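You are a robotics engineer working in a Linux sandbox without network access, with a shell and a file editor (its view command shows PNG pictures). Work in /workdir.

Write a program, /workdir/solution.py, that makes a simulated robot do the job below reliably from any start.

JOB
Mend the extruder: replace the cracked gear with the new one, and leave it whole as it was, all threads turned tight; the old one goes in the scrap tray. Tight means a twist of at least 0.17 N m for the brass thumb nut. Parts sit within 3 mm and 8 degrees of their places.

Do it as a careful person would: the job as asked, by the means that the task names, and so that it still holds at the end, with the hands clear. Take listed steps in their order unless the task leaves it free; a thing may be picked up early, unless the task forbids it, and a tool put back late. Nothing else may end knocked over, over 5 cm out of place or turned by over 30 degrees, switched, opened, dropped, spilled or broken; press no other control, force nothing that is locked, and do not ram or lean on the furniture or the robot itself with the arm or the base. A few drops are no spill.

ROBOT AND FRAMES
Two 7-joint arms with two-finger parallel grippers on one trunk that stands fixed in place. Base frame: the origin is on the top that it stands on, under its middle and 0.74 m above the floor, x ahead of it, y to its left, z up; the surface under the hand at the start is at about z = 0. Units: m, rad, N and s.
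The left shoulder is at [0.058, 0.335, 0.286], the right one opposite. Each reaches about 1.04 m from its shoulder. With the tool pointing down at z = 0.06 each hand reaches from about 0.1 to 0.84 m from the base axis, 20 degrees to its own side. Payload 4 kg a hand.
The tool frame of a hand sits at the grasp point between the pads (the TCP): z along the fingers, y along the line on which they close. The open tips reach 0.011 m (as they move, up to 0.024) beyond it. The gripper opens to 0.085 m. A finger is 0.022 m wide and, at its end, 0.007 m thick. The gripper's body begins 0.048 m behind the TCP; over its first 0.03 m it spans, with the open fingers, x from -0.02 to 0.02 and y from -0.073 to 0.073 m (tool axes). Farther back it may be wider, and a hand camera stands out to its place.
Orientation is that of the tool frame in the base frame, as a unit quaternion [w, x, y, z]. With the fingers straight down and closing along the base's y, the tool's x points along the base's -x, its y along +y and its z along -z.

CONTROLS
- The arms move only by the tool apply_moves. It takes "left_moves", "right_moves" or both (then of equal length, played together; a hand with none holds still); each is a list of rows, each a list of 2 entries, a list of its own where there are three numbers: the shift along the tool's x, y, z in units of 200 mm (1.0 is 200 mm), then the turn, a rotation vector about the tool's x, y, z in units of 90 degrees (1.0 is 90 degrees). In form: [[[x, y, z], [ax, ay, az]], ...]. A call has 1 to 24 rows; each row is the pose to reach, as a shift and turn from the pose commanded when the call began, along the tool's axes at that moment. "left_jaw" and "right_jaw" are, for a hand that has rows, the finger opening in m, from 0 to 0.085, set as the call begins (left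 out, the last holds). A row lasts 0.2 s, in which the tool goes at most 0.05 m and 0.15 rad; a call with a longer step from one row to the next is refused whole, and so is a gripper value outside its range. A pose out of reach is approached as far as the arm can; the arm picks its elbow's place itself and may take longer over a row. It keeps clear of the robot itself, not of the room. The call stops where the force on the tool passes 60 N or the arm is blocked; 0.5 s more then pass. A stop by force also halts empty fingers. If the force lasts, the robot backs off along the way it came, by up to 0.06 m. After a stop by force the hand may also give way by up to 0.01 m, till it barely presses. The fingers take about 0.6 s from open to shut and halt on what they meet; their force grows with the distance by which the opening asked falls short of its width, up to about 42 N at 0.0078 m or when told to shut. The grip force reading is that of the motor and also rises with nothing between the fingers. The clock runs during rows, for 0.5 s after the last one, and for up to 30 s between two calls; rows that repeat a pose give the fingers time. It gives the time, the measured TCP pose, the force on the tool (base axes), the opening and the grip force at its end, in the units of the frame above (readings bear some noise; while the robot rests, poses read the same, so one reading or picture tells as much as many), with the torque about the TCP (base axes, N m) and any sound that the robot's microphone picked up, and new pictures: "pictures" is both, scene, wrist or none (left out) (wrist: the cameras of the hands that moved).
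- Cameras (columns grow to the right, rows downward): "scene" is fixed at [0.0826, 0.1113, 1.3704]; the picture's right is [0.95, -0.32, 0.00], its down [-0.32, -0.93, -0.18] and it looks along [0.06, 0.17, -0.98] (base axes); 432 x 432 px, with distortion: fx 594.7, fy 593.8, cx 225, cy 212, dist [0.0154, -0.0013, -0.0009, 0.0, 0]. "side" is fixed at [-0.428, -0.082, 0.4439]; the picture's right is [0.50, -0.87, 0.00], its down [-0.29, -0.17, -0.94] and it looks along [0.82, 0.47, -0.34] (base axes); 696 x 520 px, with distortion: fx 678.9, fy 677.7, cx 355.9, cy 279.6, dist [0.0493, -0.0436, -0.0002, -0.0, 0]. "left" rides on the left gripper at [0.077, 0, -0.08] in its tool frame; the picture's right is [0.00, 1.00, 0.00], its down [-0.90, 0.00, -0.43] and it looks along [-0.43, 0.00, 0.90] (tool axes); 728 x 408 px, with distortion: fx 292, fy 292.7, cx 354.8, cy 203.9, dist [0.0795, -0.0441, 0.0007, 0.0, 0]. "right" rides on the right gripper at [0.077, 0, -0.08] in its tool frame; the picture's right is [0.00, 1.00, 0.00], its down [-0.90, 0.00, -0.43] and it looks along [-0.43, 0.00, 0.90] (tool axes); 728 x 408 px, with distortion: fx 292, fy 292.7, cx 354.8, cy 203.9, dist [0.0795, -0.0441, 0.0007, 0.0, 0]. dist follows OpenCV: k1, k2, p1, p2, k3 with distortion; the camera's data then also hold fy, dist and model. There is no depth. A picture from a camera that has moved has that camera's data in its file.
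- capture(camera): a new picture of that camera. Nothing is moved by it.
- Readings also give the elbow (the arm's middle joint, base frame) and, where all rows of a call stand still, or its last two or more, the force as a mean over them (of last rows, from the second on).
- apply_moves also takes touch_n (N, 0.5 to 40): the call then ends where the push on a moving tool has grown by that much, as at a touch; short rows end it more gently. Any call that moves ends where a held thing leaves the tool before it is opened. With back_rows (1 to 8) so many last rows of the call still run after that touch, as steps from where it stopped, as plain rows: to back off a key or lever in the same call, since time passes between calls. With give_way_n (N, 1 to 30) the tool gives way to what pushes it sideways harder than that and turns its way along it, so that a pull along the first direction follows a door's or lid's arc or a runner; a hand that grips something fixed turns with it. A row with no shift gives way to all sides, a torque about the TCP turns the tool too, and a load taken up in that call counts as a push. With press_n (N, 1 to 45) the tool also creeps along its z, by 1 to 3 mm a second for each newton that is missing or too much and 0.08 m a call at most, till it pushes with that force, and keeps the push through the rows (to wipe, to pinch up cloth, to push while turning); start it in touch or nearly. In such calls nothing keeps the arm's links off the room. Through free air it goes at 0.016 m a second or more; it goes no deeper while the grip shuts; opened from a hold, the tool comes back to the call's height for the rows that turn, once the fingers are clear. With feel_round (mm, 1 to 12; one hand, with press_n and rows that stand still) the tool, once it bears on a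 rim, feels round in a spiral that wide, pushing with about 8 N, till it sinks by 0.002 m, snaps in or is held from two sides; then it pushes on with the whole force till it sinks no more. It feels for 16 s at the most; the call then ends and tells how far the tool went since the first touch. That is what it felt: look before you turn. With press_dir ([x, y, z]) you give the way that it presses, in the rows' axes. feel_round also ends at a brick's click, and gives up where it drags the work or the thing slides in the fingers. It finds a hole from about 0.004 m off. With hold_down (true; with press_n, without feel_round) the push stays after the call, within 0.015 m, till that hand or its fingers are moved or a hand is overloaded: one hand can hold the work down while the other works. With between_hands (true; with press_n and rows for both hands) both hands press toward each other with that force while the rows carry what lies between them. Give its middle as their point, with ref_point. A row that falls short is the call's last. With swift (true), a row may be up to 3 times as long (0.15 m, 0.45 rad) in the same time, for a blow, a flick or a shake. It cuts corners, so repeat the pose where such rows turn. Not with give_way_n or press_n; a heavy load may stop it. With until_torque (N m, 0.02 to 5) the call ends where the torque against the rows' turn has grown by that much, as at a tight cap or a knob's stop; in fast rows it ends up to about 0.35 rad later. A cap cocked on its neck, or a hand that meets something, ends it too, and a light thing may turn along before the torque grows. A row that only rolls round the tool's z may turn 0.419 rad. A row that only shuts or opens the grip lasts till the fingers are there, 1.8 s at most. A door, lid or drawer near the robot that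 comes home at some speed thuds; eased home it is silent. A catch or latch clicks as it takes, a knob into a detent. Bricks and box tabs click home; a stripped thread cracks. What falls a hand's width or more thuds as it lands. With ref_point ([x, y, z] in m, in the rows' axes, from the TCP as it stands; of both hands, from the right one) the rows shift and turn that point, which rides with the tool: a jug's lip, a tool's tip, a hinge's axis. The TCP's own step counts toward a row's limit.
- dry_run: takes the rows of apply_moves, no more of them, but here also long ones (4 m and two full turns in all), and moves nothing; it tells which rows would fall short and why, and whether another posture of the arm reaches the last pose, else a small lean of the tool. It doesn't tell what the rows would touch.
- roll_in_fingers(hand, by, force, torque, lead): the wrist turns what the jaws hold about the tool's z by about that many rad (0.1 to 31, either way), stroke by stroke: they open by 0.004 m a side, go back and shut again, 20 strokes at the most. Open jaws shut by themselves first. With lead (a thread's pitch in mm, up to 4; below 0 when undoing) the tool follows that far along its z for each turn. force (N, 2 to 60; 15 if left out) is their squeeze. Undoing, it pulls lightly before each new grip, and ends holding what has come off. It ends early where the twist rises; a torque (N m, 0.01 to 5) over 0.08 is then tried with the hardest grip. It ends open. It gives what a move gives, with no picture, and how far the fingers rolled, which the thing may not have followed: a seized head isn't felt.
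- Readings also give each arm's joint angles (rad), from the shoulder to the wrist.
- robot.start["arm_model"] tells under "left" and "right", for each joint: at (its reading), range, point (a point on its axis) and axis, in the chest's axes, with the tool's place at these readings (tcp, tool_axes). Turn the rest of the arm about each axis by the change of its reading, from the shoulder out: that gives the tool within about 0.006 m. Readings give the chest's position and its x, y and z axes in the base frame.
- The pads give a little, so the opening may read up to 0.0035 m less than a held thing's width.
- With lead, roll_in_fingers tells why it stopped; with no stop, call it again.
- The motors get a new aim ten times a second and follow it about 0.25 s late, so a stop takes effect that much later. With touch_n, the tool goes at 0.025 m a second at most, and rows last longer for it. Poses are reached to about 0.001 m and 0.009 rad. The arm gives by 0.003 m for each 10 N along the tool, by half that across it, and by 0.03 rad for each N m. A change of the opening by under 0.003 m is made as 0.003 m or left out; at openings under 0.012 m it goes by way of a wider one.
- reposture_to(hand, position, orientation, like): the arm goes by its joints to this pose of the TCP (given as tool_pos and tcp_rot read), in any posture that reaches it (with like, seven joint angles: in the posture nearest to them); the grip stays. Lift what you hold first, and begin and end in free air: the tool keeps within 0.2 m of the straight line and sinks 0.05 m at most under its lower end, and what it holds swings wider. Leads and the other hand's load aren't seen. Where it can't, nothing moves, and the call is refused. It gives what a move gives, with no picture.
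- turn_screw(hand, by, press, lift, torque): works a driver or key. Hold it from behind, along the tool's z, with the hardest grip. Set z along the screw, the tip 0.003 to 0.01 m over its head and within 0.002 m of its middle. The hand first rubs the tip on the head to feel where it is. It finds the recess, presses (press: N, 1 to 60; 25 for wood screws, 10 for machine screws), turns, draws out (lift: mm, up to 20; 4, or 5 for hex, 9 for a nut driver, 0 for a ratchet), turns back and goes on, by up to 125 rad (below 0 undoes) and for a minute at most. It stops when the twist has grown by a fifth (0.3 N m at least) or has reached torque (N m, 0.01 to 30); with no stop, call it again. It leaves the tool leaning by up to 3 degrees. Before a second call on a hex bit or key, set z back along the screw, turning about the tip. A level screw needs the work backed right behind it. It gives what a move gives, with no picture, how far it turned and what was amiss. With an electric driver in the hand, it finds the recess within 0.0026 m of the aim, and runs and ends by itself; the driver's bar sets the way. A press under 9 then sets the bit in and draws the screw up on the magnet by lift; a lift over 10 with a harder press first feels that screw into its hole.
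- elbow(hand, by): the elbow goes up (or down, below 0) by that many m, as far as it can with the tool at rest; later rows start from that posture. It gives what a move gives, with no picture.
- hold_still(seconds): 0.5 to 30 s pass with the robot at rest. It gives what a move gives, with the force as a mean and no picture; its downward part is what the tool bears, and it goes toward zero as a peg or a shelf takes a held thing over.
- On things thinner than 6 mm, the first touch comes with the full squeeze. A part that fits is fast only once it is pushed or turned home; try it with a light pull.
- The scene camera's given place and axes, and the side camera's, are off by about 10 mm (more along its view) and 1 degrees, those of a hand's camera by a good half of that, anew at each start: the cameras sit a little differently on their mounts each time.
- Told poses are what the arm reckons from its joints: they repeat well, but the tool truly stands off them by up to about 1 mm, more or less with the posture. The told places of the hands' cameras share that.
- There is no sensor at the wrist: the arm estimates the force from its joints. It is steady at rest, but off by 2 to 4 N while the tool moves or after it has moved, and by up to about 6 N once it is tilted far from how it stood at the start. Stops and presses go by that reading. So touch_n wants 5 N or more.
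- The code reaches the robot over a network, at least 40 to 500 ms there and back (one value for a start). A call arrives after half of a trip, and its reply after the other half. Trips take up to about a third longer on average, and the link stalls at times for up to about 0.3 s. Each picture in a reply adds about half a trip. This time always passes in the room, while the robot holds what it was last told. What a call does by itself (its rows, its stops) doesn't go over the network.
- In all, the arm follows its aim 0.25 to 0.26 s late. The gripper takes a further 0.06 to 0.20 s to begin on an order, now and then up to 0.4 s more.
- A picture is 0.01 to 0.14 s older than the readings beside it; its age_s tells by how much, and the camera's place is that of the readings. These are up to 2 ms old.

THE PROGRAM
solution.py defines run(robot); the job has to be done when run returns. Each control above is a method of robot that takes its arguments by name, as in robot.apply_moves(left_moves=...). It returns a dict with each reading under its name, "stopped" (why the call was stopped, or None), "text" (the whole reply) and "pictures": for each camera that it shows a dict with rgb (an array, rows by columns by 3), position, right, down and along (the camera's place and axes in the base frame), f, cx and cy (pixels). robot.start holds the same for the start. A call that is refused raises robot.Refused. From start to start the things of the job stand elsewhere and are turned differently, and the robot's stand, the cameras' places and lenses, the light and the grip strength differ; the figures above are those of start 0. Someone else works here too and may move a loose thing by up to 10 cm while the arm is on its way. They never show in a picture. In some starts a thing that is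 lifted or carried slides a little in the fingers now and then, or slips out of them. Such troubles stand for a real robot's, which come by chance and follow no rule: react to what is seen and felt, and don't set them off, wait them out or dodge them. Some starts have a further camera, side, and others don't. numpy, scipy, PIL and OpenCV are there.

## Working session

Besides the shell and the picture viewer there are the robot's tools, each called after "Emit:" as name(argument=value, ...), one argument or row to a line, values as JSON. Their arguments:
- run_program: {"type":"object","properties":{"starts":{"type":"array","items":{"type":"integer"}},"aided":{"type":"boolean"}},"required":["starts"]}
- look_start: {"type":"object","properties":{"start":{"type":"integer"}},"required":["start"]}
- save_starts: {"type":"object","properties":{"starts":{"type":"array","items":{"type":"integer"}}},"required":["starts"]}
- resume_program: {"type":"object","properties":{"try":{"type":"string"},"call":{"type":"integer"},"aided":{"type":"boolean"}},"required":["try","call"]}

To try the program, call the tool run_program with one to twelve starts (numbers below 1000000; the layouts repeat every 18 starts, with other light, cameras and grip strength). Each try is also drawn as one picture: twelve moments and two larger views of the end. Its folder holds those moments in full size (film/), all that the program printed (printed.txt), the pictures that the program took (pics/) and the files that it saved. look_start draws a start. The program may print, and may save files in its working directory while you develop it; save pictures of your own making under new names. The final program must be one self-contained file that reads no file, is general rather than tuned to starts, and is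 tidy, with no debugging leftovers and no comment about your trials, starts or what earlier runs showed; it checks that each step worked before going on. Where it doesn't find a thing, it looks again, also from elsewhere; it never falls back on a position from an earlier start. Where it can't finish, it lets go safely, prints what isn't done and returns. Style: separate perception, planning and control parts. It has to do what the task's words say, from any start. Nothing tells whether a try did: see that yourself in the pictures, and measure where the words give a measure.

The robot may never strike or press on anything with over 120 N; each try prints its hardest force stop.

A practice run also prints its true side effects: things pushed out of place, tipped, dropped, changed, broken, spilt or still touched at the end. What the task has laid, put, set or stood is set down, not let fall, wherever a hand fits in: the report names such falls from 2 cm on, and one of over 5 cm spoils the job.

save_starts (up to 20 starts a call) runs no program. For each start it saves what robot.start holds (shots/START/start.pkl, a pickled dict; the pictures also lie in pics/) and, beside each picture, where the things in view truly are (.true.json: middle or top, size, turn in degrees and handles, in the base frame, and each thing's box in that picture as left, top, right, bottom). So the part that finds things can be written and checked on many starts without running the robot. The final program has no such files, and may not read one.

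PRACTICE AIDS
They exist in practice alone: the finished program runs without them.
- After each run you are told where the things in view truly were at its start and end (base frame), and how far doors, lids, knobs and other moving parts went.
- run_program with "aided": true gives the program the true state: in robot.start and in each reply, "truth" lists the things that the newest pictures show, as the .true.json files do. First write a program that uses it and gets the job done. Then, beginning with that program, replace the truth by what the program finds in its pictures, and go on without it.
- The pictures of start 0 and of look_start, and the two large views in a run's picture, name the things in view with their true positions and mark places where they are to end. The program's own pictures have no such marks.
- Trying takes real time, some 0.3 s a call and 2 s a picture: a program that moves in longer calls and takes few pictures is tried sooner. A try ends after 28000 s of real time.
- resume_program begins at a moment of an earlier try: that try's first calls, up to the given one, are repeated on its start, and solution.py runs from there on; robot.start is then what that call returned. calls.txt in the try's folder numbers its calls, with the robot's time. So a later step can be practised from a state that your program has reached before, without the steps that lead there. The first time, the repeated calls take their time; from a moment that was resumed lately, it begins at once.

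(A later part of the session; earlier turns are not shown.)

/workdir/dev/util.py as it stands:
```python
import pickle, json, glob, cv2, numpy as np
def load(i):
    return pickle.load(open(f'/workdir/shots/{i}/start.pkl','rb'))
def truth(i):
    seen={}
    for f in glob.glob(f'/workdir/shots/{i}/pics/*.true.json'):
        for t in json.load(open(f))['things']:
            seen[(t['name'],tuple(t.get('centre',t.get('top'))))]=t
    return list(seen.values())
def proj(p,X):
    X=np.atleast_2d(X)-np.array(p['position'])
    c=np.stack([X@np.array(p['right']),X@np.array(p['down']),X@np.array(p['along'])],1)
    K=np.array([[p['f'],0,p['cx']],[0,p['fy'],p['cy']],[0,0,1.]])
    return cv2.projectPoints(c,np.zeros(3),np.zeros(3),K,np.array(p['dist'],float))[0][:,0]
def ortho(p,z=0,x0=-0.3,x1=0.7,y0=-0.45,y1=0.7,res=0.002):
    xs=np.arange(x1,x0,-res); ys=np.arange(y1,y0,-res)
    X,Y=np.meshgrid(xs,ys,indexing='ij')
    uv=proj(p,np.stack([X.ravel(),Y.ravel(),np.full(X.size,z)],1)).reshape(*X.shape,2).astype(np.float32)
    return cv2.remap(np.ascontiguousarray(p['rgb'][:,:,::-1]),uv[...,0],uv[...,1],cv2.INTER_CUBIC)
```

```bash
cd /workdir && cat src/p5_arm.py dev/shim.py dev/mod.py
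```

```text
# =============================================================================
# Control: one arm
# =============================================================================

class Blocked(Trouble):
    """A hand did not get where it was sent."""


class Dropped(Trouble):
    """A part has left the fingers."""


ROWS_PER_CALL = 22
SHUT = 0.0
WIDE_OPEN = 0.085


class Link:
    """The robot, with its newest readings."""

    def __init__(self, robot):
        self.robot = robot
        self.readings = robot.start

    def act(self, control, **arguments):
        try:
            self.readings = getattr(self.robot, control)(**arguments)
        except self.robot.Refused as refusal:
            raise Blocked(f"{control} was refused: {refusal}") from refusal
        return self.readings["stopped"]

    def picture(self, camera):
        return self.robot.capture(camera=camera)["pictures"][camera]

    def first_shortfall(self, side, rows):
        """The index of the first row that the arm could not reach, or None."""
        try:
            text = self.robot.dry_run(**{f"{side}_moves": rows})["text"]
        except self.robot.Refused:
            return 0
        found = re.search(r"fall short: rows? (\d+)", text)
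        return int(found.group(1)) - 1 if found else None


def rows_from(frame, stances):
    """Stances as the rows of a call that begins at `frame`."""
    rows, before = [], np.zeros(3)
    for stance in stances:
        local = frame.relate(tool_frame(stance))
        vector = turn_vector(local.axes)
        other_way = vector * (1 - FULL_TURN / max(np.linalg.norm(vector), 1e-9))
        before = min((vector, other_way), key=lambda option: np.linalg.norm(option - before))
        rows.append([(local.origin / 0.2).tolist(), (before / (np.pi / 2)).tolist()])
    return rows


class Arm:
    def __init__(self, link, side):
        self.link, self.side = link, side
        self.camera = Camera()
        self.load = None
        self.in_hand = None
        foot = link.robot.start["arm_model"][side]["point"][0]
        self.shoulder = np.array(link.readings["chest position"]) + [foot[0], foot[1], 0]
        twist = self.read("joint angles")[6] * (1 if side == "right" else -1)
        self.aim = stance_of(self.frame, bearing(self.frame.origin - self.shoulder) + twist)
        self.rest = raised(self.aim, max(ABOVE_ALL - self.aim[2], 0))

    def read(self, name):
        return np.array(self.link.readings[f"{self.side}_{name}"])

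    @property
    def frame(self):
        return Frame(self.read("tool_pos"), Rotation.from_quat(np.roll(self.read("tcp_rot"), -1)).as_matrix())

    @property
    def stance(self):
        return stance_of(self.frame, self.aim[3])

    @property
    def opening(self):
        return float(self.read("opening"))

    def balls(self, opening=None):
        balls = hand_balls(opening or self.opening)
        return np.vstack([balls, part_balls(self.load.part, self.in_hand)]) if self.load else balls

    def limbs(self):
        hand, elbow = self.frame, self.read("elbow")
        outward = heading(bearing(hand.origin - self.shoulder) + np.sign(self.shoulder[1]) * np.pi / 2)
        wrist = hand.outward([0, 0, -HAND_LENGTH])
        return [(self.shoulder + 0.03 * outward, elbow, 0.045), (elbow, wrist, 0.05), (wrist, hand.origin, 0.08)]

    def holds(self, part):
        return abs(self.opening - part.width) < 0.0045

    def look(self):
        view = View(self.link.picture(self.side), self.camera, self.frame, self.opening)
        if self.camera.wood is None:
            self.camera.learn_colours(view)
        return view

    def move(self, stances, jaw=None, strained=False, **options):
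        """Plays stances as one call and returns why it was stopped, if it was.

        `strained` says that a force holds the hand off the pose that it was last sent to."""
        start = self.stance
        options[f"{self.side}_moves"] = rows_from(tool_frame(self.aim) if strained else self.frame, stances)
        if jaw is not None:
            options[f"{self.side}_jaw"] = float(jaw)
        stopped = self.link.act("apply_moves", **options)
        self.aim = np.array(stances[-1])
        reached = stance_of(self.frame, (start[3] + self.aim[3]) / 2)
        if stopped or not self.is_at(self.aim, 0.008):
            self.aim = reached
        if self.load and not self.holds(self.load.part):
            self.load.frame, name = self.frame.carry(self.in_hand), self.load.part.name
            self.load = None
            raise Dropped(f"the {name} slipped out of the fingers")
        return stopped

    def is_at(self, stance, within=0.003):
        miss = self.stance - stance
        return np.linalg.norm(miss[:3]) < within and np.linalg.norm(miss[3:]) < 3 * DEGREE

    def go(self, corners, jaw=None):
        """Moves through free air."""
        stances, here = [], self.stance
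        for corner in corners:
            if np.abs(corner - here).max() > 1e-4:
                stances += [*between(here, corner, 0.04, 0.14), corner]
            here = corner
        stances = stances[:-1] or [corners[-1]]
        for part in np.array_split(stances, -(-len(stances) // ROWS_PER_CALL)):
            stopped = self.move(part, jaw)
            if stopped or not self.is_at(part[-1], 0.005):
                raise Blocked(f"the {self.side} hand was held up ({stopped or 'out of reach'})")

    def first_miss(self, corners):
        """The first stance on a way that the arm could not reach, or None."""
        for step in 0.04 * 1.3 ** np.arange(12):
            stances = np.vstack([between(a, b, step, 6 * step) for a, b in zip([self.stance, *corners], corners)])
            if len(stances) <= 24:
                break
        short = self.link.first_shortfall(self.side, rows_from(self.frame, stances))
        return None if short is None else stances[short]

    def set_jaw(self, jaw, strained=False):
        self.move([self.aim if strained else self.stance], jaw, strained)

    def descend(self, end):
        """Lowers the hand until it touches, and returns how far over `end` it is then."""
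        for _ in range(3):
            height = self.stance[2]
            stopped = self.move(between(self.stance, end, 0.005, 0.1)[:24], touch_n=6)
            if not stopped or height - self.stance[2] < 0.002 or self.stance[2] - end[2] < 0.008:
                break
        return self.stance[2] - end[2]

    def press(self, stances, force, **options):
        """Plays stances while the hand pushes straight down."""
        self.move(stances, press_n=force, press_dir=(self.frame.axes.T @ -UP).tolist(), **options)
        self.aim = self.stance




# ---- dev shim ----
import pickle as _pickle, time as _time, sys as _sys, traceback as _tb
np.set_printoptions(precision=4, suppress=True, linewidth=200)
_S = dict(n=0, truth=[], pics=0, t0=_time.time())
def _log(*a): print(*a)
def _note_truth(r):
    if r.get('truth'): _S['truth'] = r['truth']
def _where():
    f = _sys._getframe(2); names = []
    while f and len(names) < 9:
        if f.f_code.co_name not in ('<lambda>', 'run', '_run', 'inner', '<module>', 'move', 'act', 'take_route', 'picture', '_look2', '_tno2', '_fs2', 'first_shortfall', 'first_miss'): names.append(f.f_code.co_name)
        if f.f_code.co_name == 'run': break
        f = f.f_back
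    return '<'.join(names[:3])
class _Robot:
    def __init__(s, r): s._r = r; s.start = r.start; s.Refused = r.Refused; _note_truth(r.start)
    def __getattr__(s, name):
        fn = getattr(s._r, name)
        def call(**k):
            try: r = fn(**k)
            except s.Refused as e:
                _log('REFUSED', name, e, _where()); raise
            _S['n'] += 1; _note_truth(r)
            if name == 'capture':
                _S['pics'] += 1; _S['pic'] = r
                _log('#%d capture %s %s' % (_S['n'], k['camera'], _where()))
            elif name == 'dry_run':
                if 'every row' not in r['text']: _log('#%d dry %s | %s' % (_S['n'], _where(), r['text'][:230].replace('\n', ' ')))
            else:
                h = 'left' if 'left_moves' in k else 'right'
                rows = k.get(h + '_moves', []); o = {a: b for a, b in k.items() if not a.endswith('_moves') and a != 'press_dir'}
                q = r[h + '_tcp_rot']; R = Rotation.from_quat(np.roll(q, -1)).as_matrix(); st = stance_of(Frame(np.array(r[h + '_tool_pos']), R), 0)
                snd = [l for l in r['text'].split('\n') if 'sound' in l or 'heard' in l or 'sank' in l]
                _log('#%d t%.1f %s %s n%d %s p%s y%.1f l%.1f o%.4f g%.0f F%s q7 %.2f %s %s' % (_S['n'], r['t'], h[0] if name == 'apply_moves' else name, _where(), len(rows), o or '', st[:3], st[3] / DEGREE, st[4] / DEGREE, r[h + '_opening'], r[h + '_gripper_force'], r[h + '_force'], r[h + '_joint angles'][6], ('STOP ' + r['stopped'].replace('stopped in ', '').replace(' (right hand)', '').split(';')[0].replace('the force on the tool changed by as much as was asked', 'touch')[:150]) if r['stopped'] else '', snd or ''))
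            return r
        return call
_NAMES = {'thumb nut': 'brass thumb nut', 'new gear': 'gear', 'extruder': 'idler bridge'}
def _err(part, frame):
    names = ['gear', 'cracked gear'] if part is GEAR else [_NAMES.get(part.name, part.name)]
    c = frame.outward([0, 0, part.size[2] / 2 if part is not EXTRUDER else 0.055])
    ts = [t for t in _S['truth'] if t['name'] in names and 'centre' in t]
    if not ts: return ''
    t = min(ts, key=lambda t: np.linalg.norm(c - t['centre']))
    return 'ERR %s yaw %.1f (true tilt %s)' % (((c - t['centre']) * 1000).round(1), wrap(frame.yaw - t['yaw'] * DEGREE, part.period or 1e-9) / DEGREE, t.get('tilt'))
_look = Arm.look
def _look2(self):
    v = _look(self)
    _pickle.dump(dict(picture=_S['pic']['pictures'][self.side], truth=_S['pic'].get('truth'), hand=(v.hand.origin, v.hand.axes), opening=self.opening, mount=self.camera.mount.copy(), wood=self.camera.wood, calibrated=self.camera.calibrated,
                      in_hand=(self.in_hand.origin, self.in_hand.axes) if self.load else None, load=self.load.part.name if self.load else None), open('v%03d.pkl' % _S['n'], 'wb'))
    return v
Arm.look = _look2
_search, _locate, _lih, _calibrate, _fit = search, locate, locate_in_hand, calibrate, fit
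def search(view, part, centre, reach, *a, **k):
    r = _search(view, part, centre, reach, *a, **k); _log('   search', part.name, 'reach', reach, 'score %.2f' % r.score, r.frame.origin, _err(part, r.frame) if view.hand is None or part is TRAY else ''); return r
def locate(view, part, *a, **k):
    r = _locate(view, part, *a, **k); _log('   locate', part.name, *(('%.2f' % r.score, r.frame.origin, _err(part, r.frame)) if r else ('NONE',))); return r
def locate_in_hand(view, part, in_hand):
    r = _lih(view, part, in_hand); ch = in_hand.relate(r.frame)
    _log('   in hand', part.name, '%.2f' % r.score, 'change', (ch.origin * 1000).round(1), 'tilt %.1f' % (ch.tilt / DEGREE), _err(part, view.hand.carry(r.frame))); return r
def calibrate(views, part, sightings, level):
    r = _calibrate(views, part, sightings, level); _log('   calibrate', len(views), (views[0].camera.mount * 1000).round(1), *((r.origin, r.yaw / DEGREE, _err(part, r)) if r else ('NONE',))); return r
def fit(view, part, frame, *a, **k):
    r = _fit(view, part, frame, *a, **k)
    if _sys._getframe(1).f_code.co_name == 'note_hold': _log('   hold', part.name, '%.2f' % r.score, 'moved', ((r.frame.origin - frame.origin) * 1000).round(1), 'in hand', (view.hand.inward(r.frame.origin) * 1000).round(1), _err(part, r.frame))
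    return r
_fa = flute_angle
def flute_angle(view, frame):
    r = _fa(view, frame); ts = [t for t in _S['truth'] if 'nut' in t['name']]
    t = min(ts, key=lambda t: np.linalg.norm(frame.origin - t['centre'])) if ts else None
    _log('   flute %.1f q %.2f' % (wrap(r[0], FLUTE) / DEGREE, r[1]), *(('true', t['yaw'], 'z', t['centre'][2], 'err %.1f' % (wrap(r[0] - t['yaw'] * DEGREE, FLUTE) / DEGREE)) if t else ())); return r
_fs = Repair.find_stroke
def _fs2(self, base):
    arm, s = _fs(self, base); _log('   stroke lean %.0f from %.0f to %.0f' % (s.lean / DEGREE, s.low / DEGREE, s.high / DEGREE)); return arm, s
Repair.find_stroke = _fs2
_ti = Trouble.__init__
def _ti2(self, *a):
    Exception.__init__(self, *a); _log('   TROUBLE', type(self).__name__, *a)
Trouble.__init__ = _ti2
import gzip as _gzip, io as _io
_PARTS = {p.name: p for p in (NUT, GEAR, NEW_GEAR, OLD_GEAR, BRIDGE, EXTRUDER, TRAY)}
_CLASSES = (Repair, Link, Arm, Planner, Space, Camera, View, Thing, Frame, Stroke, Grip)
def _freeze(o, seen):
    if isinstance(o, Part): return ('part', o.name)
    if isinstance(o, _CLASSES):
        if id(o) in seen: return ('ref', id(o))
        seen.add(id(o)); d = {k: v for k, v in o.__dict__.items() if k not in ('robot', 'readings', 'cells')}
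        if isinstance(o, Space): d.update(depth=None, elbow_room=None)
        return ('obj', type(o).__name__, id(o), {k: _freeze(v, seen) for k, v in d.items()})
    if isinstance(o, list): return ('list', [_freeze(v, seen) for v in o])
    if isinstance(o, dict): return ('dict', {k: _freeze(v, seen) for k, v in o.items()})
    return ('raw', o)
def _thaw(f, made):
    if f[0] == 'part': return _PARTS[f[1]]
    if f[0] == 'ref': return made[f[1]]
    if f[0] == 'obj':
        cls = globals()[f[1]]; o = made[f[2]] = cls() if cls is Space else object.__new__(cls)
        for k, v in f[3].items(): o.__dict__[k] = _thaw(v, made)
        return o
    if f[0] == 'list': return [_thaw(v, made) for v in f[1]]
    if f[0] == 'dict': return {k: _thaw(v, made) for k, v in f[1].items()}
    return f[1]
RESUME = None
_steps, _init = Repair.steps, Repair.__init__
def _init2(self, robot):
    if not RESUME: return _init(self, robot)
    f = _pickle.load(_gzip.open('/workdir/runs/%s/state%d.gz' % RESUME)); robot.start.setdefault('arm_model', {s: dict(point=[[0.06, y, -0.128]]) for s, y in (('left', .33), ('right', -.33))})
    _init(self, robot); made = {f[2]: self}
    for k, v in f[3].items(): self.__dict__[k] = _thaw(v, made)
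    self.link.robot, self.link.readings = robot, robot.start
def _steps2(self):
    def wrapped(k, step):
        def inner():
            if RESUME and k < RESUME[1]: return
            _log('=== step %d begins after call %d' % (k, _S['n']))
            if k: _pickle.dump(_freeze(self, set()), _gzip.open('state%d.gz' % k, 'wb', compresslevel=1))
            step()
        return inner
    return [(name, wrapped(k, step)) for k, (name, step) in enumerate(_steps(self))]
Repair.steps, Repair.__init__ = _steps2, _init2
_run = run
def run(robot):
    try: _run(_Robot(robot))
    finally: _log('real %.0f s, cpu %.0f s, calls %d, pictures %d' % (_time.time() - _S['t0'], _time.process_time(), _S['n'], _S['pics']))
_tno = Repair.take_nut_off
def _tno2(self, index):
    if index == 0:
        _pickle.dump(dict(air=np.packbits(self.planner.space.air), bare=self.planner.space.bare, things=[(t.part.name, t.frame.origin, t.frame.yaw, t.in_the_way) for t in self.planner.things], mount=self.overhead.mount), open('space.pkl', 'wb'))
    return _tno(self, index)
Repair.take_nut_off = _tno2
import glob,sys,types,pickle,json,time
sys.path.insert(0,'/workdir/dev')
from util import load,truth
src=''.join(open(f).read() for f in sorted(glob.glob('/workdir/src/p*.py')))
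open('/tmp/sol_dev.py','w').write(src)
sys.path.insert(0,'/tmp'); sys.dont_write_bytecode=True
from sol_dev import *
import sol_dev
STARTS=[0,1,2,3,4,5,6,7,8,9,10,11,12,13,14,16,17]
def tr(i):
    T={}
    for t in truth(i):
        if t['name']=='tray': T.setdefault('scrap tray',dict(centre=t['top'],yaw=t['yaw']))
        else: T[t['name']]=t
    return T
CAM_IN_TOOL=Frame(np.array([0.077,0,-0.08]),np.array([[0,1,0],[-0.903,0,-0.429],[-0.429,0,0.903]]).T)
def hand_of(pic):
    axes=Rotation.from_matrix(np.array([pic['right'],pic['down'],pic['along']],float).T).as_matrix()
    return Frame(np.array(pic['position']),axes).carry(CAM_IN_TOOL.inverse())
def draw(view,items,scale=2,crop=None):
    im=cv2.resize(np.clip(view.rgb,0,255).astype(np.uint8)[:,:,::-1],None,fx=scale,fy=scale,interpolation=cv2.INTER_CUBIC)
    m=cv2.resize(view.clear,None,fx=scale,fy=scale,interpolation=cv2.INTER_NEAREST)
    cs,_=cv2.findContours(1-m,cv2.RETR_LIST,cv2.CHAIN_APPROX_SIMPLE); cv2.drawContours(im,cs,-1,(0,255,0),1)
    for part,frame in items:
        for u in view.project(frame.outward(part.rims[:,:3])):
            cv2.circle(im,tuple(np.round((u+.5)*scale-.5).astype(int).tolist()),1,(255,0,0),-1)
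    if crop: im=im[int(crop[1]*scale):int(crop[3]*scale),int(crop[0]*scale):int(crop[2]*scale)]
    return im
def sheet(ims,cols,name='m1'):
    ims=list(ims)
    while len(ims)%cols: ims.append(np.zeros_like(ims[0]))
    cv2.imwrite('/workdir/pics/%s.png'%name,np.vstack([np.hstack(ims[i:i+cols]) for i in range(0,len(ims),cols)]))
def saved(run,n):
    d=pickle.load(open('/workdir/runs/%s/v%03d.pkl'%(run,int(n)),'rb')); cam=Camera(); cam.mount=d['mount']; cam.wood=d['wood']; cam.calibrated=d['calibrated']
    v=View(d['picture'],cam,Frame(*d['hand']),d['opening']); return v,d
```

```bash
cd /workdir && sed -n 1,420p src/p6_job.py
```

```text
# =============================================================================
# Control: handling parts
# =============================================================================

BENCH_MIDDLE = np.array([0.2, 0.15, 0.0])
SHOVE = 0.13
"""How far from its last known place a loose thing is looked for."""


class Workbench:
    """Finds, fetches and puts down parts with either arm."""

    def __init__(self, robot):
        self.link = Link(robot)
        self.arms = {side: Arm(self.link, side) for side in ("left", "right")}
        self.planner = Planner({side: arm.shoulder for side, arm in self.arms.items()})
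        self.overhead = Camera()
        self.overviews = []
        self.extruder = None

    # ---- looking ----

    def add(self, part, frame, in_the_way=True):
        self.planner.things.append(Thing(part, frame, in_the_way))
        return self.planner.things[-1]

    def standing(self):
        return [thing for thing in self.planner.things if thing.in_the_way]

    def overview(self):
        view = View(self.link.picture("scene"), self.overhead)
        if self.overhead.wood is None:
            self.overhead.learn_colours(view)
        self.overviews = self.overviews[-3:] + [view]
        return view

    def remap(self):
        self.planner.space = Space()
        for view in self.overviews:
            self.planner.space.absorb(view, self.standing())

    def elsewhere(self, part, thing=None):
        """Places that hold something other than this part."""
        places = [(np.array(start) * [1, 1, 0], radius + 0.02) for start, _, radius in self.planner.body]
        return places + [(other.frame.origin, 0.8 * min(other.part.size[:2]) / 2) for other in self.standing()
                         if other is not thing and other.part is part]

    def spot_from_above(self, view, part, thing=None):
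        found = search(view, part, BENCH_MIDDLE, 0.7, avoid=self.elsewhere(part, thing))
        return found.frame if found.score > part.doubt else None

    def spot(self, view, thing, reaches=(0.035, SHOVE)):
        """Looks for a thing on the table about its last known place."""
        for reach in reaches:
            found = locate(view, thing.part, thing.frame.origin * [1, 1, 0], reach, avoid=self.elsewhere(thing.part, thing))
            if found:
                return found
        return None

    def look_at(self, arm, target, height, ahead=0.015):
        leans = LEANS if arm.load is None else [arm.stance[4]]
        stances, costs = self.ready(arm).vantages(arm.side, target, height, arm.balls(), ahead, leans)
        order = np.argsort(costs + 0.1 * np.abs(stances[:, 3] - arm.stance[3])) if len(costs) else []
        self.travel_to_any(arm, stances[order[:3]] if len(costs) else [])
        return arm.look()

    def nearest_arm(self, point):
        """The arm that can best hover over a point."""
        def cost(arm):
            costs = self.planner.vantages(arm.side, point, 0.15, hand_balls(WIDE_OPEN), leans=LEANS)[1]
            return (costs[0] if len(costs) else BARRED) - arm.camera.calibrated
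        for arm in self.arms.values():
            self.planner.limbs[arm.side] = []
        return min(self.arms.values(), key=cost)

    def hunt(self, thing):
        """Looks for a thing that is not where it was: from above the bench, then with a hand, farther and farther off."""
        part, last = thing.part, thing.frame.origin * [1, 1, 0]
        for round_ in range(2):
            if round_:
                for arm in self.arms.values():
                    self.retire(arm)
            frame = self.spot_from_above(self.overview(), part, thing) if part is not NUT else None
            if frame is not None:
                thing.frame = frame
                return
            for place in last + (np.array([(0.0, 0, 0)]) if not round_ else ring(0.2, 0, 6)[:, :3]):
                try:
                    view = self.look_at(self.nearest_arm(place), place, 0.2)
                except Blocked:
                    continue
                found = locate(view, part, place, 0.22, avoid=self.elsewhere(part, thing))
                if found:
                    thing.frame = Frame.upright(found.frame.origin * [1, 1, 0], found.frame.yaw)
                    return
        raise Trouble(f"the {part.name} is nowhere to be seen")

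    def calibrate_on(self, arm, thing):
        """Views a thing from several sides, to learn where it is and how the hand's camera sits."""
        top = thing.frame.origin + thing.part.size[2] * UP
        views, sightings = [], []
        for height, share in ((0.13, 0.0), (0.06, 0.0), (0.06, 0.35), (0.09, 0.65), (0.06, 1.0)):
            stances, costs = self.ready(arm).vantages(arm.side, top, height, arm.balls(), leans=LEANS)
            if not len(costs):
                continue
            fair = costs < costs[0] + 1
            low, high = stances[fair, 3].min(), stances[fair, 3].max()
            middle, half = (low + high) / 2, min(high - low, 190 * DEGREE) / 2
            if not views:
                sense = 1 if arm.stance[3] > middle else -1
            order = np.argsort(costs + np.abs(stances[:, 3] - middle - sense * half * (1 - 2 * share)))
            try:
                self.travel_to_any(arm, stances[order[:3]])
            except Blocked:
                continue
            view = arm.look()
            sighting = self.spot(view, thing, (0.035,))
            if sighting:
                views.append(view)
                sightings.append(sighting)
        frame = calibrate(views, thing.part, sightings, 0.0) if len(views) >= 3 else None
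        if frame is not None:
            thing.frame = frame
        return views if frame is not None else []

    # ---- moving ----

    def ready(self, arm):
        """Gets the other arm out of this one's way, and returns the planner, up to date."""
        for other in self.arms.values():
            if other is not arm:
                self.retire(other)
        self.planner.limbs = {side: each.limbs() for side, each in self.arms.items()}
        return self.planner

    def retire(self, arm):
        if np.linalg.norm(arm.stance[:3] - arm.rest[:3]) > 0.01:
            self.planner.limbs = {side: each.limbs() for side, each in self.arms.items()}
            rest = arm.rest.copy()
            rest[3] += np.clip(arm.stance[3] - rest[3], -np.pi, 0)
            self.take_route(arm, rest)

    def take_route(self, arm, end, jaw=None, then=()):
        balls = arm.balls(max(jaw or 0, arm.opening))
        misses = []
        for route, track in self.planner.routes(arm.side, arm.stance, end, balls):
            if any(passes(track, miss) for miss in misses):
                continue
            misses.append(arm.first_miss([*route, *then]))
            if misses[-1] is None:
                arm.go(route, jaw)
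                return
            if len(misses) > 8 or any(passes(between(end, stance, 0.01, 0.1), misses[-1]) for stance in then):
                break
        raise Blocked(f"the {arm.side} hand has no way there")

    def travel(self, arm, end, jaw=None, then=()):
        """Takes a hand to a stance, if it can go on from there through the stances in `then`."""
        self.ready(arm)
        self.take_route(arm, end, jaw, then)

    def travel_to_any(self, arm, ends):
        for end in ends:
            try:
                return self.travel(arm, end)
            except Blocked:
                continue
        raise Blocked(f"the {arm.side} hand has no way there")

    # ---- taking and putting ----

    def grips(self, part, places, **choices):
        self.planner.limbs = {side: [] for side in self.arms}
        grips = self.planner.grips(part, places, **choices)
        return sorted(grips, key=lambda grip: grip.cost + (not self.arms[grip.side].camera.calibrated))

    def hover(self, thing, grips):
        """Brings a hand over a thing with the first of the grips that it can reach."""
        for grip in grips[:4]:
            arm = self.arms[grip.side]
            low = grip_stance(thing.part, thing.frame.origin, grip.yaws[0], grip.lean)
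            try:
                self.travel(arm, raised(low, HOVER), thing.part.width + FINGER_ROOM, then=[low])
            except Blocked:
                continue
            return arm, grip
        raise Blocked(f"no hand reaches the {thing.part.name}")

    def grasp(self, arm, thing, grip):
        """Comes down on a thing and shuts the fingers; returns whether they hold it."""
        part = thing.part
        yaw = grip.yaws[0]
        if part.period == FULL_TURN:
            yaw += wrap(thing.frame.yaw - yaw, np.pi)
        low = grip_stance(part, thing.frame.origin, yaw, grip.lean)
        arm.go([raised(low, part.size[2] - part.tip_height + 0.015)])
        if arm.descend(low) < 0.002:
            arm.set_jaw(SHUT)
            if arm.holds(part):
                self.note_hold(arm, thing)
                return True
            arm.set_jaw(part.width + FINGER_ROOM)
        arm.go([raised(arm.stance, HOVER)])
        return False

    @staticmethod
    def note_hold(arm, thing):
        """Measures how a part that has just been gripped lies in the hand."""
        hand = arm.frame
        centred = thing.frame.shifted(-hand.inward(thing.frame.origin)[1] * hand.axes[:, 1])
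        found = fit(arm.look(), thing.part, centred, spans=(4, 3, 2, 2))
        arm.load, arm.in_hand = thing, hand.relate(found.frame if found.score > 0.35 else centred)
        thing.in_the_way = False

    def fetch(self, thing, choose):
        """Lifts a loose thing off the table with the best of the grips that `choose` gives for where it lies."""
        for _ in range(8):
            grips = choose()
            if not grips:
                return None, None
            arm, grip = self.hover(thing, grips)
            found = self.spot(arm.look(), thing)
            if found is None:
                self.hunt(thing)
                continue
            before, thing.frame = thing.frame, Frame.upright(found.frame.origin * [1, 1, 0], found.frame.yaw)
            turned = thing.part.period == FULL_TURN and abs(wrap(thing.frame.yaw - before.yaw)) > 8 * DEGREE
            if not arm.camera.calibrated:
                self.calibrate_on(arm, thing)
            elif level_distance(before.origin, thing.frame.origin) < 0.012 and not turned and self.grasp(arm, thing, grip):
                arm.go([raised(arm.stance, HOVER)])
                return arm, grip
        raise Trouble(f"the {thing.part.name} could not be picked up")

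    def release(self, arm, rise=HOVER):
        thing, arm.load = arm.load, None
        frame = arm.frame.carry(arm.in_hand)
        thing.frame = Frame.upright(frame.origin, frame.yaw)
        arm.set_jaw(thing.part.width + FINGER_ROOM, strained=True)
        if rise:
            arm.go([raised(arm.stance, rise)])

    def set_down(self, arm, base, yaw):
        """Lowers the held part till it stands at `base`, and lets go; returns False if it finds no footing there."""
        thing, low = arm.load, placing_stance(arm.in_hand, base, yaw)
        self.travel(arm, raised(low, HOVER), then=[low])
        arm.go([raised(low, 0.036)])
        if not 0.002 < arm.descend(raised(low, -0.007)) < 0.016:
            arm.go([raised(low, HOVER)])
            return False
        self.release(arm)
        thing.frame = Frame.upright([*thing.frame.origin[:2], base[2]], thing.frame.yaw)
        thing.in_the_way = True
        return True

    def park(self, arm, next_holds=(), near=None):
        """Sets the held part down on a bare place of the table that also suits the holds that come next."""
        thing, tried = arm.load, []
        near = self.extruder.frame.origin if near is None else near
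        for _ in range(5):
            lean = placing_stance(arm.in_hand, np.zeros(3), 0.0)[4]
            self.planner.limbs = {side: [] for side in self.arms}
            places = self.planner.parking(thing, [(arm.side, lean, yaw_lead(arm.in_hand)), *next_holds], near, tried)
            if not places:
                break
            frame, yaw = places[0]
            tried.append(frame.origin)
            try:
                if self.set_down(arm, frame.origin, yaw):
                    return
            except Blocked:
                continue
        raise Trouble(f"there is no place to put the {thing.part.name} down")

    def fetch_for(self, thing, place, spare_lean, **choices):
        """Lifts a loose thing with a grip that serves at `place` too.

        If none does, or only one that leans over `spare_lean` more than needed there, it moves the thing nearer first."""
        ideals = self.grips(thing.part, [place], **choices)
        if not ideals:
            raise Trouble(f"no hand reaches the place for the {thing.part.name}")
        ideal = ideals[0]

        def suited():
            return [grip for grip in self.grips(thing.part, [(thing.frame, [thing]), place], **choices)
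                    if abs(grip.lean) <= abs(ideal.lean) + spare_lean and grip.cost < ideal.cost + 6]

        for _ in range(3):
            arm, grip = self.fetch(thing, suited)
            if arm:
                return arm, grip
            arm, _ = self.fetch(thing, lambda: self.grips(thing.part, [(thing.frame, [thing])]))
            if not arm:
                break
            self.park(arm, [(ideal.side, ideal.lean, ideal.yaws[0] - place[0].yaw)], place[0].origin)
        raise Trouble(f"no hand can bring the {thing.part.name} to its place")


# =============================================================================
# Control: the repair
# =============================================================================

MOST_TWIST = 0.55
"""The twist, in N m, at which tightening ends even if the pads do not slide."""
LIGHT_GRIP = NUT.width - 0.002
PULL = 0.003


class Repair(Workbench):
    def __init__(self, robot):
        super().__init__(robot)
        self.worker = self.tray = self.new_gear = self.old_gear = self.bridge = None
        self.nuts, self.strokes, self.thread_lengths = [], {}, {}

    def steps(self):
        return [("finding the parts", self.survey),
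                ("taking the first nut off", lambda: self.take_nut_off(0)),
                ("taking the second nut off", lambda: self.take_nut_off(1)),
                ("taking the bridge off", self.take_bridge_off),
                ("scrapping the cracked gear", self.scrap_old_gear),
                ("fitting the new gear", self.fit_new_gear),
                ("fitting the bridge", self.fit_bridge),
                ("tightening the second nut", lambda: self.put_nut_on(1)),
                ("tightening the first nut", lambda: self.put_nut_on(0))]

    def seat(self, x, z):
        return self.extruder.frame.nudged([x, 0, z, 0, 0, 0])

    # ---- finding the parts ----

    def survey(self):
        for arm in self.arms.values():
            arm.go([arm.rest])
        self.extruder = self.discover(EXTRUDER)
        for arm in self.arms.values():
            away = arm.shoulder - self.extruder.frame.origin
            if np.hypot(*away[:2]) < 0.35:
                arm.rest[:2] = (arm.shoulder + 0.48 * heading(np.clip(bearing(away), -np.pi / 2, np.pi / 2)))[:2]
        self.remap()
        arm = self.worker = self.nearest_arm(self.extruder.frame.origin)
        for _ in range(3):
            self.ready(arm)
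            self.overview()
            found = self.spot(self.look_at(arm, self.extruder.frame.origin, ABOVE_ALL), self.extruder, (0.1,))
            if found is None:
                self.hunt(self.extruder)
                continue
            self.extruder.frame = Frame.upright(found.frame.origin * [1, 1, 0], found.frame.yaw)
            self.overview()
            self.align_overhead()
            views = self.calibrate_on(arm, self.extruder)
            if views:
                break
        else:
            raise Trouble("the extruder could not be measured")
        self.align_overhead()
        self.new_gear = self.discover(NEW_GEAR)
        self.tray = self.discover(TRAY)
        self.remap()
        for view in views:
            self.planner.space.absorb(view, self.standing())
        self.nuts = [self.add(NUT, self.seat(x, BRIDGE_TOP - 0.0005), False) for x in STUD_X]
        self.bridge = self.add(BRIDGE, self.seat(0, PLATE_TOP), False)
        self.old_gear = self.add(OLD_GEAR, self.seat(SHAFT_X, GEAR_SEAT), False)

    def discover(self, part):
        for view in self.overviews[::-1] or [self.overview()]:
            frame = self.spot_from_above(view, part)
            if frame is not None:
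                return self.add(part, frame)
        thing = self.add(part, Frame.upright(BENCH_MIDDLE), False)
        self.hunt(thing)
        thing.in_the_way = True
        return thing

    def align_overhead(self):
        """Shifts the scene camera so that it shows the extruder where the hand's camera has found it."""
        origin = self.extruder.frame.origin
        sightings = [search(view, EXTRUDER, origin, 0.06) for view in self.overviews]
        best = max(sightings, key=lambda sighting: sighting.score)
        if best.score > EXTRUDER.doubt:
            self.overhead.mount[:3] += self.overviews[0].told.axes.T @ (origin - best.frame.origin)
        self.remap()

    # ---- taking apart ----

    def stow(self, arm, thing, **hints):
        """Parks a part that has been taken off; one that falls on the way is looked for where it fell."""
        try:
            self.park(arm, **hints)
        except Dropped:
            self.recover(thing)

    def recover(self, thing):
        thing.frame = Frame.upright(thing.frame.origin * [1, 1, 0], thing.frame.yaw)
        self.hunt(thing)
        thing.in_the_way = True

    def lift_off(self, thing, clear_at, grips):
        """Takes a part from its seat in the extruder and lifts it till its underside is over `clear_at`."""
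        for _ in range(4):
            arm, grip = self.hover(thing, grips)
            found = locate(arm.look(), thing.part, thing.frame.origin, 0.006, on_table=False)
            if found and thing.part.period < FULL_TURN:
                thing.frame = Frame.upright(thing.frame.origin, found.frame.yaw)
            if not self.grasp(arm, thing, grip):
                continue
            top = raised(arm.stance, clear_at + 0.015 - thing.frame.origin[2])
            if arm.move(between(arm.stance, top, 0.005, 0.1), touch_n=15) is None and arm.is_at(top):
                return arm, grip
            self.release(arm)
        raise Trouble(f"the {thing.part.name} does not come off")

    def take_bridge_off(self):
        grips = self.grips(BRIDGE, [(self.bridge.frame, [self.extruder])], sides=[self.worker.side])
        arm, _ = self.lift_off(self.bridge, STUD_TOP, grips)
        self.stow(arm, self.bridge)

    def scrap_old_gear(self):
        gear = self.old_gear
```

```bash
cd /workdir && sed -n 421,900p src/p6_job.py
```

```text
        seat = (gear.frame, [self.extruder])
        direct = self.grips(gear.part, [seat, self.tray_floor()], sides=[self.worker.side])
        plain = self.grips(gear.part, [seat], sides=[self.worker.side])
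        if direct and direct[0].cost > plain[0].cost + 4:
            direct = []
        arm, _ = self.lift_off(gear, STUD_TOP, direct or plain)
        if not direct:
            ideal = self.grips(gear.part, [self.tray_floor()])[:1]
            self.stow(arm, gear, next_holds=[(grip.side, grip.lean, 0.0) for grip in ideal],
                      near=(self.extruder.frame.origin + self.tray.frame.origin) / 2)
        for _ in range(5):
            try:
                if arm.load is None:
                    arm, _ = self.fetch_for(gear, self.tray_floor(), np.pi)
                if self.put_in_tray(arm):
                    return
            except Dropped:
                self.recover(gear)
        raise Trouble("the cracked gear is not in the tray")

    def tray_floor(self):
        return self.tray.frame.shifted(TRAY_FLOOR * UP), [self.tray]

    def see_tray(self, arm):
        """Measures the tray's place anew; returns the view."""
        for _ in range(3):
            view = self.look_at(arm, self.tray.frame.origin, 0.16, ahead=0.05)
            if arm.load:
                view.paint(view.clear, Thing(arm.load.part, arm.frame.carry(arm.in_hand)).corners(0.003), 0)
            found = search(view, TRAY, self.tray.frame.origin, SHOVE, avoid=self.elsewhere(TRAY, self.tray))
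            if found.score < 0.5:
                self.hunt(self.tray)
                continue
            before, self.tray.frame = self.tray.frame, found.frame
            if level_distance(before.origin, found.frame.origin) < 0.04:
                return view
        raise Trouble("the scrap tray could not be measured")

    def put_in_tray(self, arm):
        gear, lean = self.old_gear, arm.stance[4]
        try:
            self.see_tray(arm)
            floor, ignore = self.tray_floor()
            yaws = self.planner.yaws(arm.side, floor.origin)
            costs = self.planner.visit_cost(arm.side, gear.part, floor.origin, yaws, lean, ignore)
            if not self.set_down(arm, floor.origin, yaws[np.argmin(costs + 0.1 * np.abs(yaws - arm.stance[3]))]):
                return False
        except Blocked:
            self.park(arm, near=self.tray.frame.origin)
            return False
        view = self.see_tray(arm)
        found = search(view, GEAR, gear.frame.origin, 0.03, on_table=False)
        inside = (np.abs(self.tray.frame.inward(found.frame.origin)[:2]) < 0.035).all()
        gear.in_the_way = not (found.score > GEAR.doubt and inside)
        return not gear.in_the_way

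    # ---- putting together ----

    def check_hold(self, arm):
        """Measures anew how the held part lies in the hand; returns whether it can be put on like that."""
        found = locate_in_hand(arm.look(), arm.load.part, arm.in_hand)
        change = arm.in_hand.relate(found.frame)
        if found.score > 0.35:
            arm.in_hand = found.frame
        return found.score > 0.35 and np.linalg.norm(change.origin) < 0.003 and change.tilt < 4 * DEGREE

    def put_on(self, thing, seat, mouth, sink, yaw=None, leans=LEANS):
        """Brings a loose part onto its pins, whose tops are at `mouth`; `sink` works it down if it stops short.

        Returns the arm, which still holds it."""
        depth = mouth - seat.origin[2]
        for attempt in range(6):
            try:
                arm, grip = self.fetch_for(thing, (seat, [self.extruder]), DEGREE, sides=[self.worker.side], leans=leans)

                def seated():
                    aim = grip.yaws[1] if yaw is None else yaw
                    if thing.part.period == FULL_TURN:
                        aim += wrap(seat.yaw + yaw_lead(arm.in_hand) - aim)
                    return placing_stance(arm.in_hand, seat.origin, aim)

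                clear = max(depth + 0.012, EXTRUDER.size[2] + 0.015 - seat.origin[2])
                self.travel(arm, raised(seated(), clear), then=[seated()])
                if self.check_hold(arm) or attempt > 2:
                    low = seated()
                    arm.go([raised(low, depth + 0.006)])
                    arm.descend(raised(low, -0.004))
                    if sink(arm, lambda: arm.stance[2] - low[2]):
                        return arm
                    arm.go([raised(arm.stance, low[2] + clear - arm.stance[2])])
                self.park(arm)
            except Dropped:
                self.recover(thing)
        raise Trouble(f"the {thing.part.name} does not go on")

    @staticmethod
    def feel_down(arm, gap, enough=0.0018):
        for radius in (3, 5):
            if gap() > enough:
                arm.press([arm.stance] * 2, 8, feel_round=radius)
        return gap() <= enough

    def mesh(self, arm, gap):
        """Feels the gear onto its shaft, then turns it by a tooth at most, till it drops in beside the pinion."""
        if not self.feel_down(arm, gap, 0.012):
            return False
        start = arm.stance[3]
        sense = 1 if start < self.planner.facing(arm.side, arm.stance) else -1
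        for step in range(7):
            if gap() < 0.0018:
                return True
            base = arm.frame.carry(arm.in_hand).origin
            turns = (1, 2, 3, 3, 3) if gap() > 0.007 else (0, 0, 0, 0, 0)
            arm.press([placing_stance(arm.in_hand, base, arm.stance[3] + sense * k * DEGREE) for k in turns], 5)
        return gap() < 0.0018

    def fit_new_gear(self):
        self.release(self.put_on(self.new_gear, self.seat(SHAFT_X, GEAR_SEAT), SHAFT_TOP, self.mesh))

    def fit_bridge(self):
        self.release(self.put_on(self.bridge, self.seat(0, PLATE_TOP), STUD_TOP, self.feel_down))

    # ---- the nuts ----

    @staticmethod
    def arc(stroke, base, start, end, rise=0.0, step=None):
        """The stances that take the fingers round a nut from one yaw to another."""
        count = int(np.ceil(abs(end - start) / (step or (0.14 if abs(stroke.lean) > DEGREE else 0.4))))
        share = np.arange(1, count + 1) / count
        return list(grip_stance(NUT, base + rise * share[:, None] * UP, start + share * (end - start), stroke.lean))

    def find_stroke(self, base):
        """Brings a hand over a nut and finds out how far it can turn there."""
        self.planner.limbs = {side: [] for side in self.arms}
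        arm = self.worker
        for stroke in self.planner.strokes(arm.side, base, [self.extruder])[:6]:
            middle = (stroke.low + stroke.high) / 2
            low = grip_stance(NUT, base, middle, stroke.lean)
            try:
                self.travel(arm, raised(low, 0.03), NUT.width + FINGER_ROOM, then=[low])
            except Blocked:
                continue
            ends = [stroke.low - 3 * DEGREE, stroke.high + 3 * DEGREE]
            for k, lift in itertools.product((0, 1), (0, 0.018)):
                stances = [raised(low, lift)] + self.arc(stroke, base + lift * UP, middle, ends[k], step=5 * DEGREE)
                short = self.link.first_shortfall(arm.side, rows_from(arm.frame, stances))
                ends[k] = stances[-1 if short is None else max(short - 1, 0)][3] + 1e-6
            stroke.low, stroke.high = ends[0] + 3 * DEGREE, ends[1] - 3 * DEGREE
            if stroke.high - stroke.low > 1.5 * FLUTE:
                return arm, stroke
        raise Trouble("no hand has room to turn the nut")

    def wind(self, arm, stroke, base, start, end, jaw, pull=False, **options):
        """Grips the nut and turns it. Returns where its underside then is, and whether it followed a light pull."""
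        rise = PITCH * (end - start) / FULL_TURN
        stances = [grip_stance(NUT, base, start, stroke.lean)] * 3 + self.arc(stroke, base, start, end, rise)
        if pull:
            stances += [raised(stances[-1], PULL)] * 2
        stopped = arm.move(stances, jaw, **options)
        if stopped or not arm.is_at(stances[-1], 0.006):
            raise Blocked("the nut could not be turned")
        if not arm.holds(NUT):
            raise Trouble("the fingers have missed the nut")
        return base + rise * UP, pull and stances[-1][2] - arm.stance[2] < PULL / 2

    def unwind(self, arm, stroke, base, end):
        """Lets go of the nut and turns the open fingers round it."""
        here = grip_stance(NUT, base, arm.aim[3], stroke.lean)
        stances = [here] * 3 + self.arc(stroke, base, here[3], end + 1e-6)
        if arm.move(stances, NUT.width + FINGER_ROOM, strained=True) or not arm.is_at(stances[-1]):
            raise Blocked("the fingers could not go round the nut")

    def take_nut_off(self, index):
        nut = self.nuts[index]
        base = nut.frame.origin
        arm, stroke = self.find_stroke(base)
        self.strokes[index] = stroke
        if arm.descend(grip_stance(NUT, base, arm.aim[3], stroke.lean)) > 0.002:
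            raise Trouble("the fingers do not get round the nut")
        turned, free = 0.0, False
        while not free:
            if turned > 12 * FULL_TURN:
                raise Trouble("the nut does not come off")
            self.unwind(arm, stroke, base, stroke.low)
            turned += stroke.high - stroke.low
            base, free = self.wind(arm, stroke, base, stroke.low, stroke.high, SHUT, pull=turned > 3 * FULL_TURN)
            base[2] = min(base[2], NUT_LOOSE + 0.001)
        self.thread_lengths[index] = turned
        nut.frame = Frame.upright(base + PULL * UP)
        self.note_hold(arm, nut)
        arm.go([raised(arm.stance, 0.009)])
        arm.move(self.arc(stroke, base + 0.012 * UP, stroke.high, (stroke.low + stroke.high) / 2))
        arm.go([raised(arm.stance, 0.02)])
        self.stow(arm, nut)

    def put_nut_on(self, index):
        nut, stroke = self.nuts[index], self.strokes[index]
        seat = self.seat(STUD_X[index], NUT_LOOSE)
        arm = self.put_on(nut, seat, STUD_TOP, self.feel_down, (stroke.low + stroke.high) / 2, [stroke.lean])
        self.release(arm, rise=0)
        width = stroke.high - stroke.low
        base, turned, caught = seat.origin, 0.0, False
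        for _ in range(int(5 * FULL_TURN / width) + 1):
            self.unwind(arm, stroke, base, stroke.high)
            turned += width
            base, free = self.wind(arm, stroke, base, stroke.high, stroke.low, LIGHT_GRIP, pull=turned > FULL_TURN)
            if free:
                base, turned = seat.origin, FULL_TURN / 2
            elif turned > FULL_TURN:
                caught = True
                break
        if not caught:
            raise Trouble("the nut does not catch on its thread")
        stalls = 0
        while stalls < 2:
            if turned > self.thread_lengths[index] + 4 * FULL_TURN:
                raise Trouble("the nut does not get tight")
            if not stalls:
                self.unwind(arm, stroke, base, stroke.high)
                turned += width
                base, _ = self.wind(arm, stroke, base, stroke.high, stroke.low, LIGHT_GRIP)
                base[2] = max(base[2], BRIDGE_TOP - 0.0005)
            if turned > self.thread_lengths[index] - FULL_TURN:
                stalls = stalls + 1 if self.tighten(arm, stroke, base) else 0
        self.unwind(arm, stroke, base, (stroke.low + stroke.high) / 2)
        arm.go([raised(arm.stance, HOVER)])

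    def tighten(self, arm, stroke, base):
        """Turns the nut on by a flute and a half with the hardest grip, and returns whether it has stalled.

        These pads slide round the nut at about 0.4 N m, so one that is seen to stand still is tight."""
        def flute():
            view = arm.look()
            return flute_angle(view, fit(view, NUT, Frame.upright(base)).frame)

        start = stroke.low + 1.5 * FLUTE
        self.unwind(arm, stroke, base, start)
        arm.set_jaw(SHUT)
        before = flute()
        stopped = arm.move(self.arc(stroke, base, start, stroke.low, step=5 * DEGREE), strained=True, until_torque=MOST_TWIST)
        if not arm.holds(NUT):
            raise Trouble("the fingers have missed the nut")
        if stopped:
            return "torque" in stopped
        after = flute()
        return min(before[1], after[1]) > 0.25 and abs(wrap(after[0] - before[0], FLUTE)) < FLUTE / 5

    # ---- ending ----

    def stand_down(self):
        """Sets down whatever is held, and takes the hands away."""
        for arm in self.arms.values():
            try:
                if arm.load:
                    self.park(arm)
                elif arm.stance[2] < 0.15:
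                    arm.set_jaw(max(arm.opening, NUT.width + FINGER_ROOM))
                    arm.go([raised(arm.stance, HOVER)])
                self.retire(arm)
            except Trouble as trouble:
                print(f"The {arm.side} hand stays where it is: {trouble}.")


def run(robot):
    repair = Repair(robot)
    steps = repair.steps()
    for done, (name, step) in enumerate(steps):
        try:
            step()
        except Trouble as trouble:
            print(f"Stopped while {name}: {trouble}.")
            print("Not done: " + ", ".join(name for name, _ in steps[done:]) + ".")
            break
        print(f"Done: {name}.")
    repair.stand_down()
```

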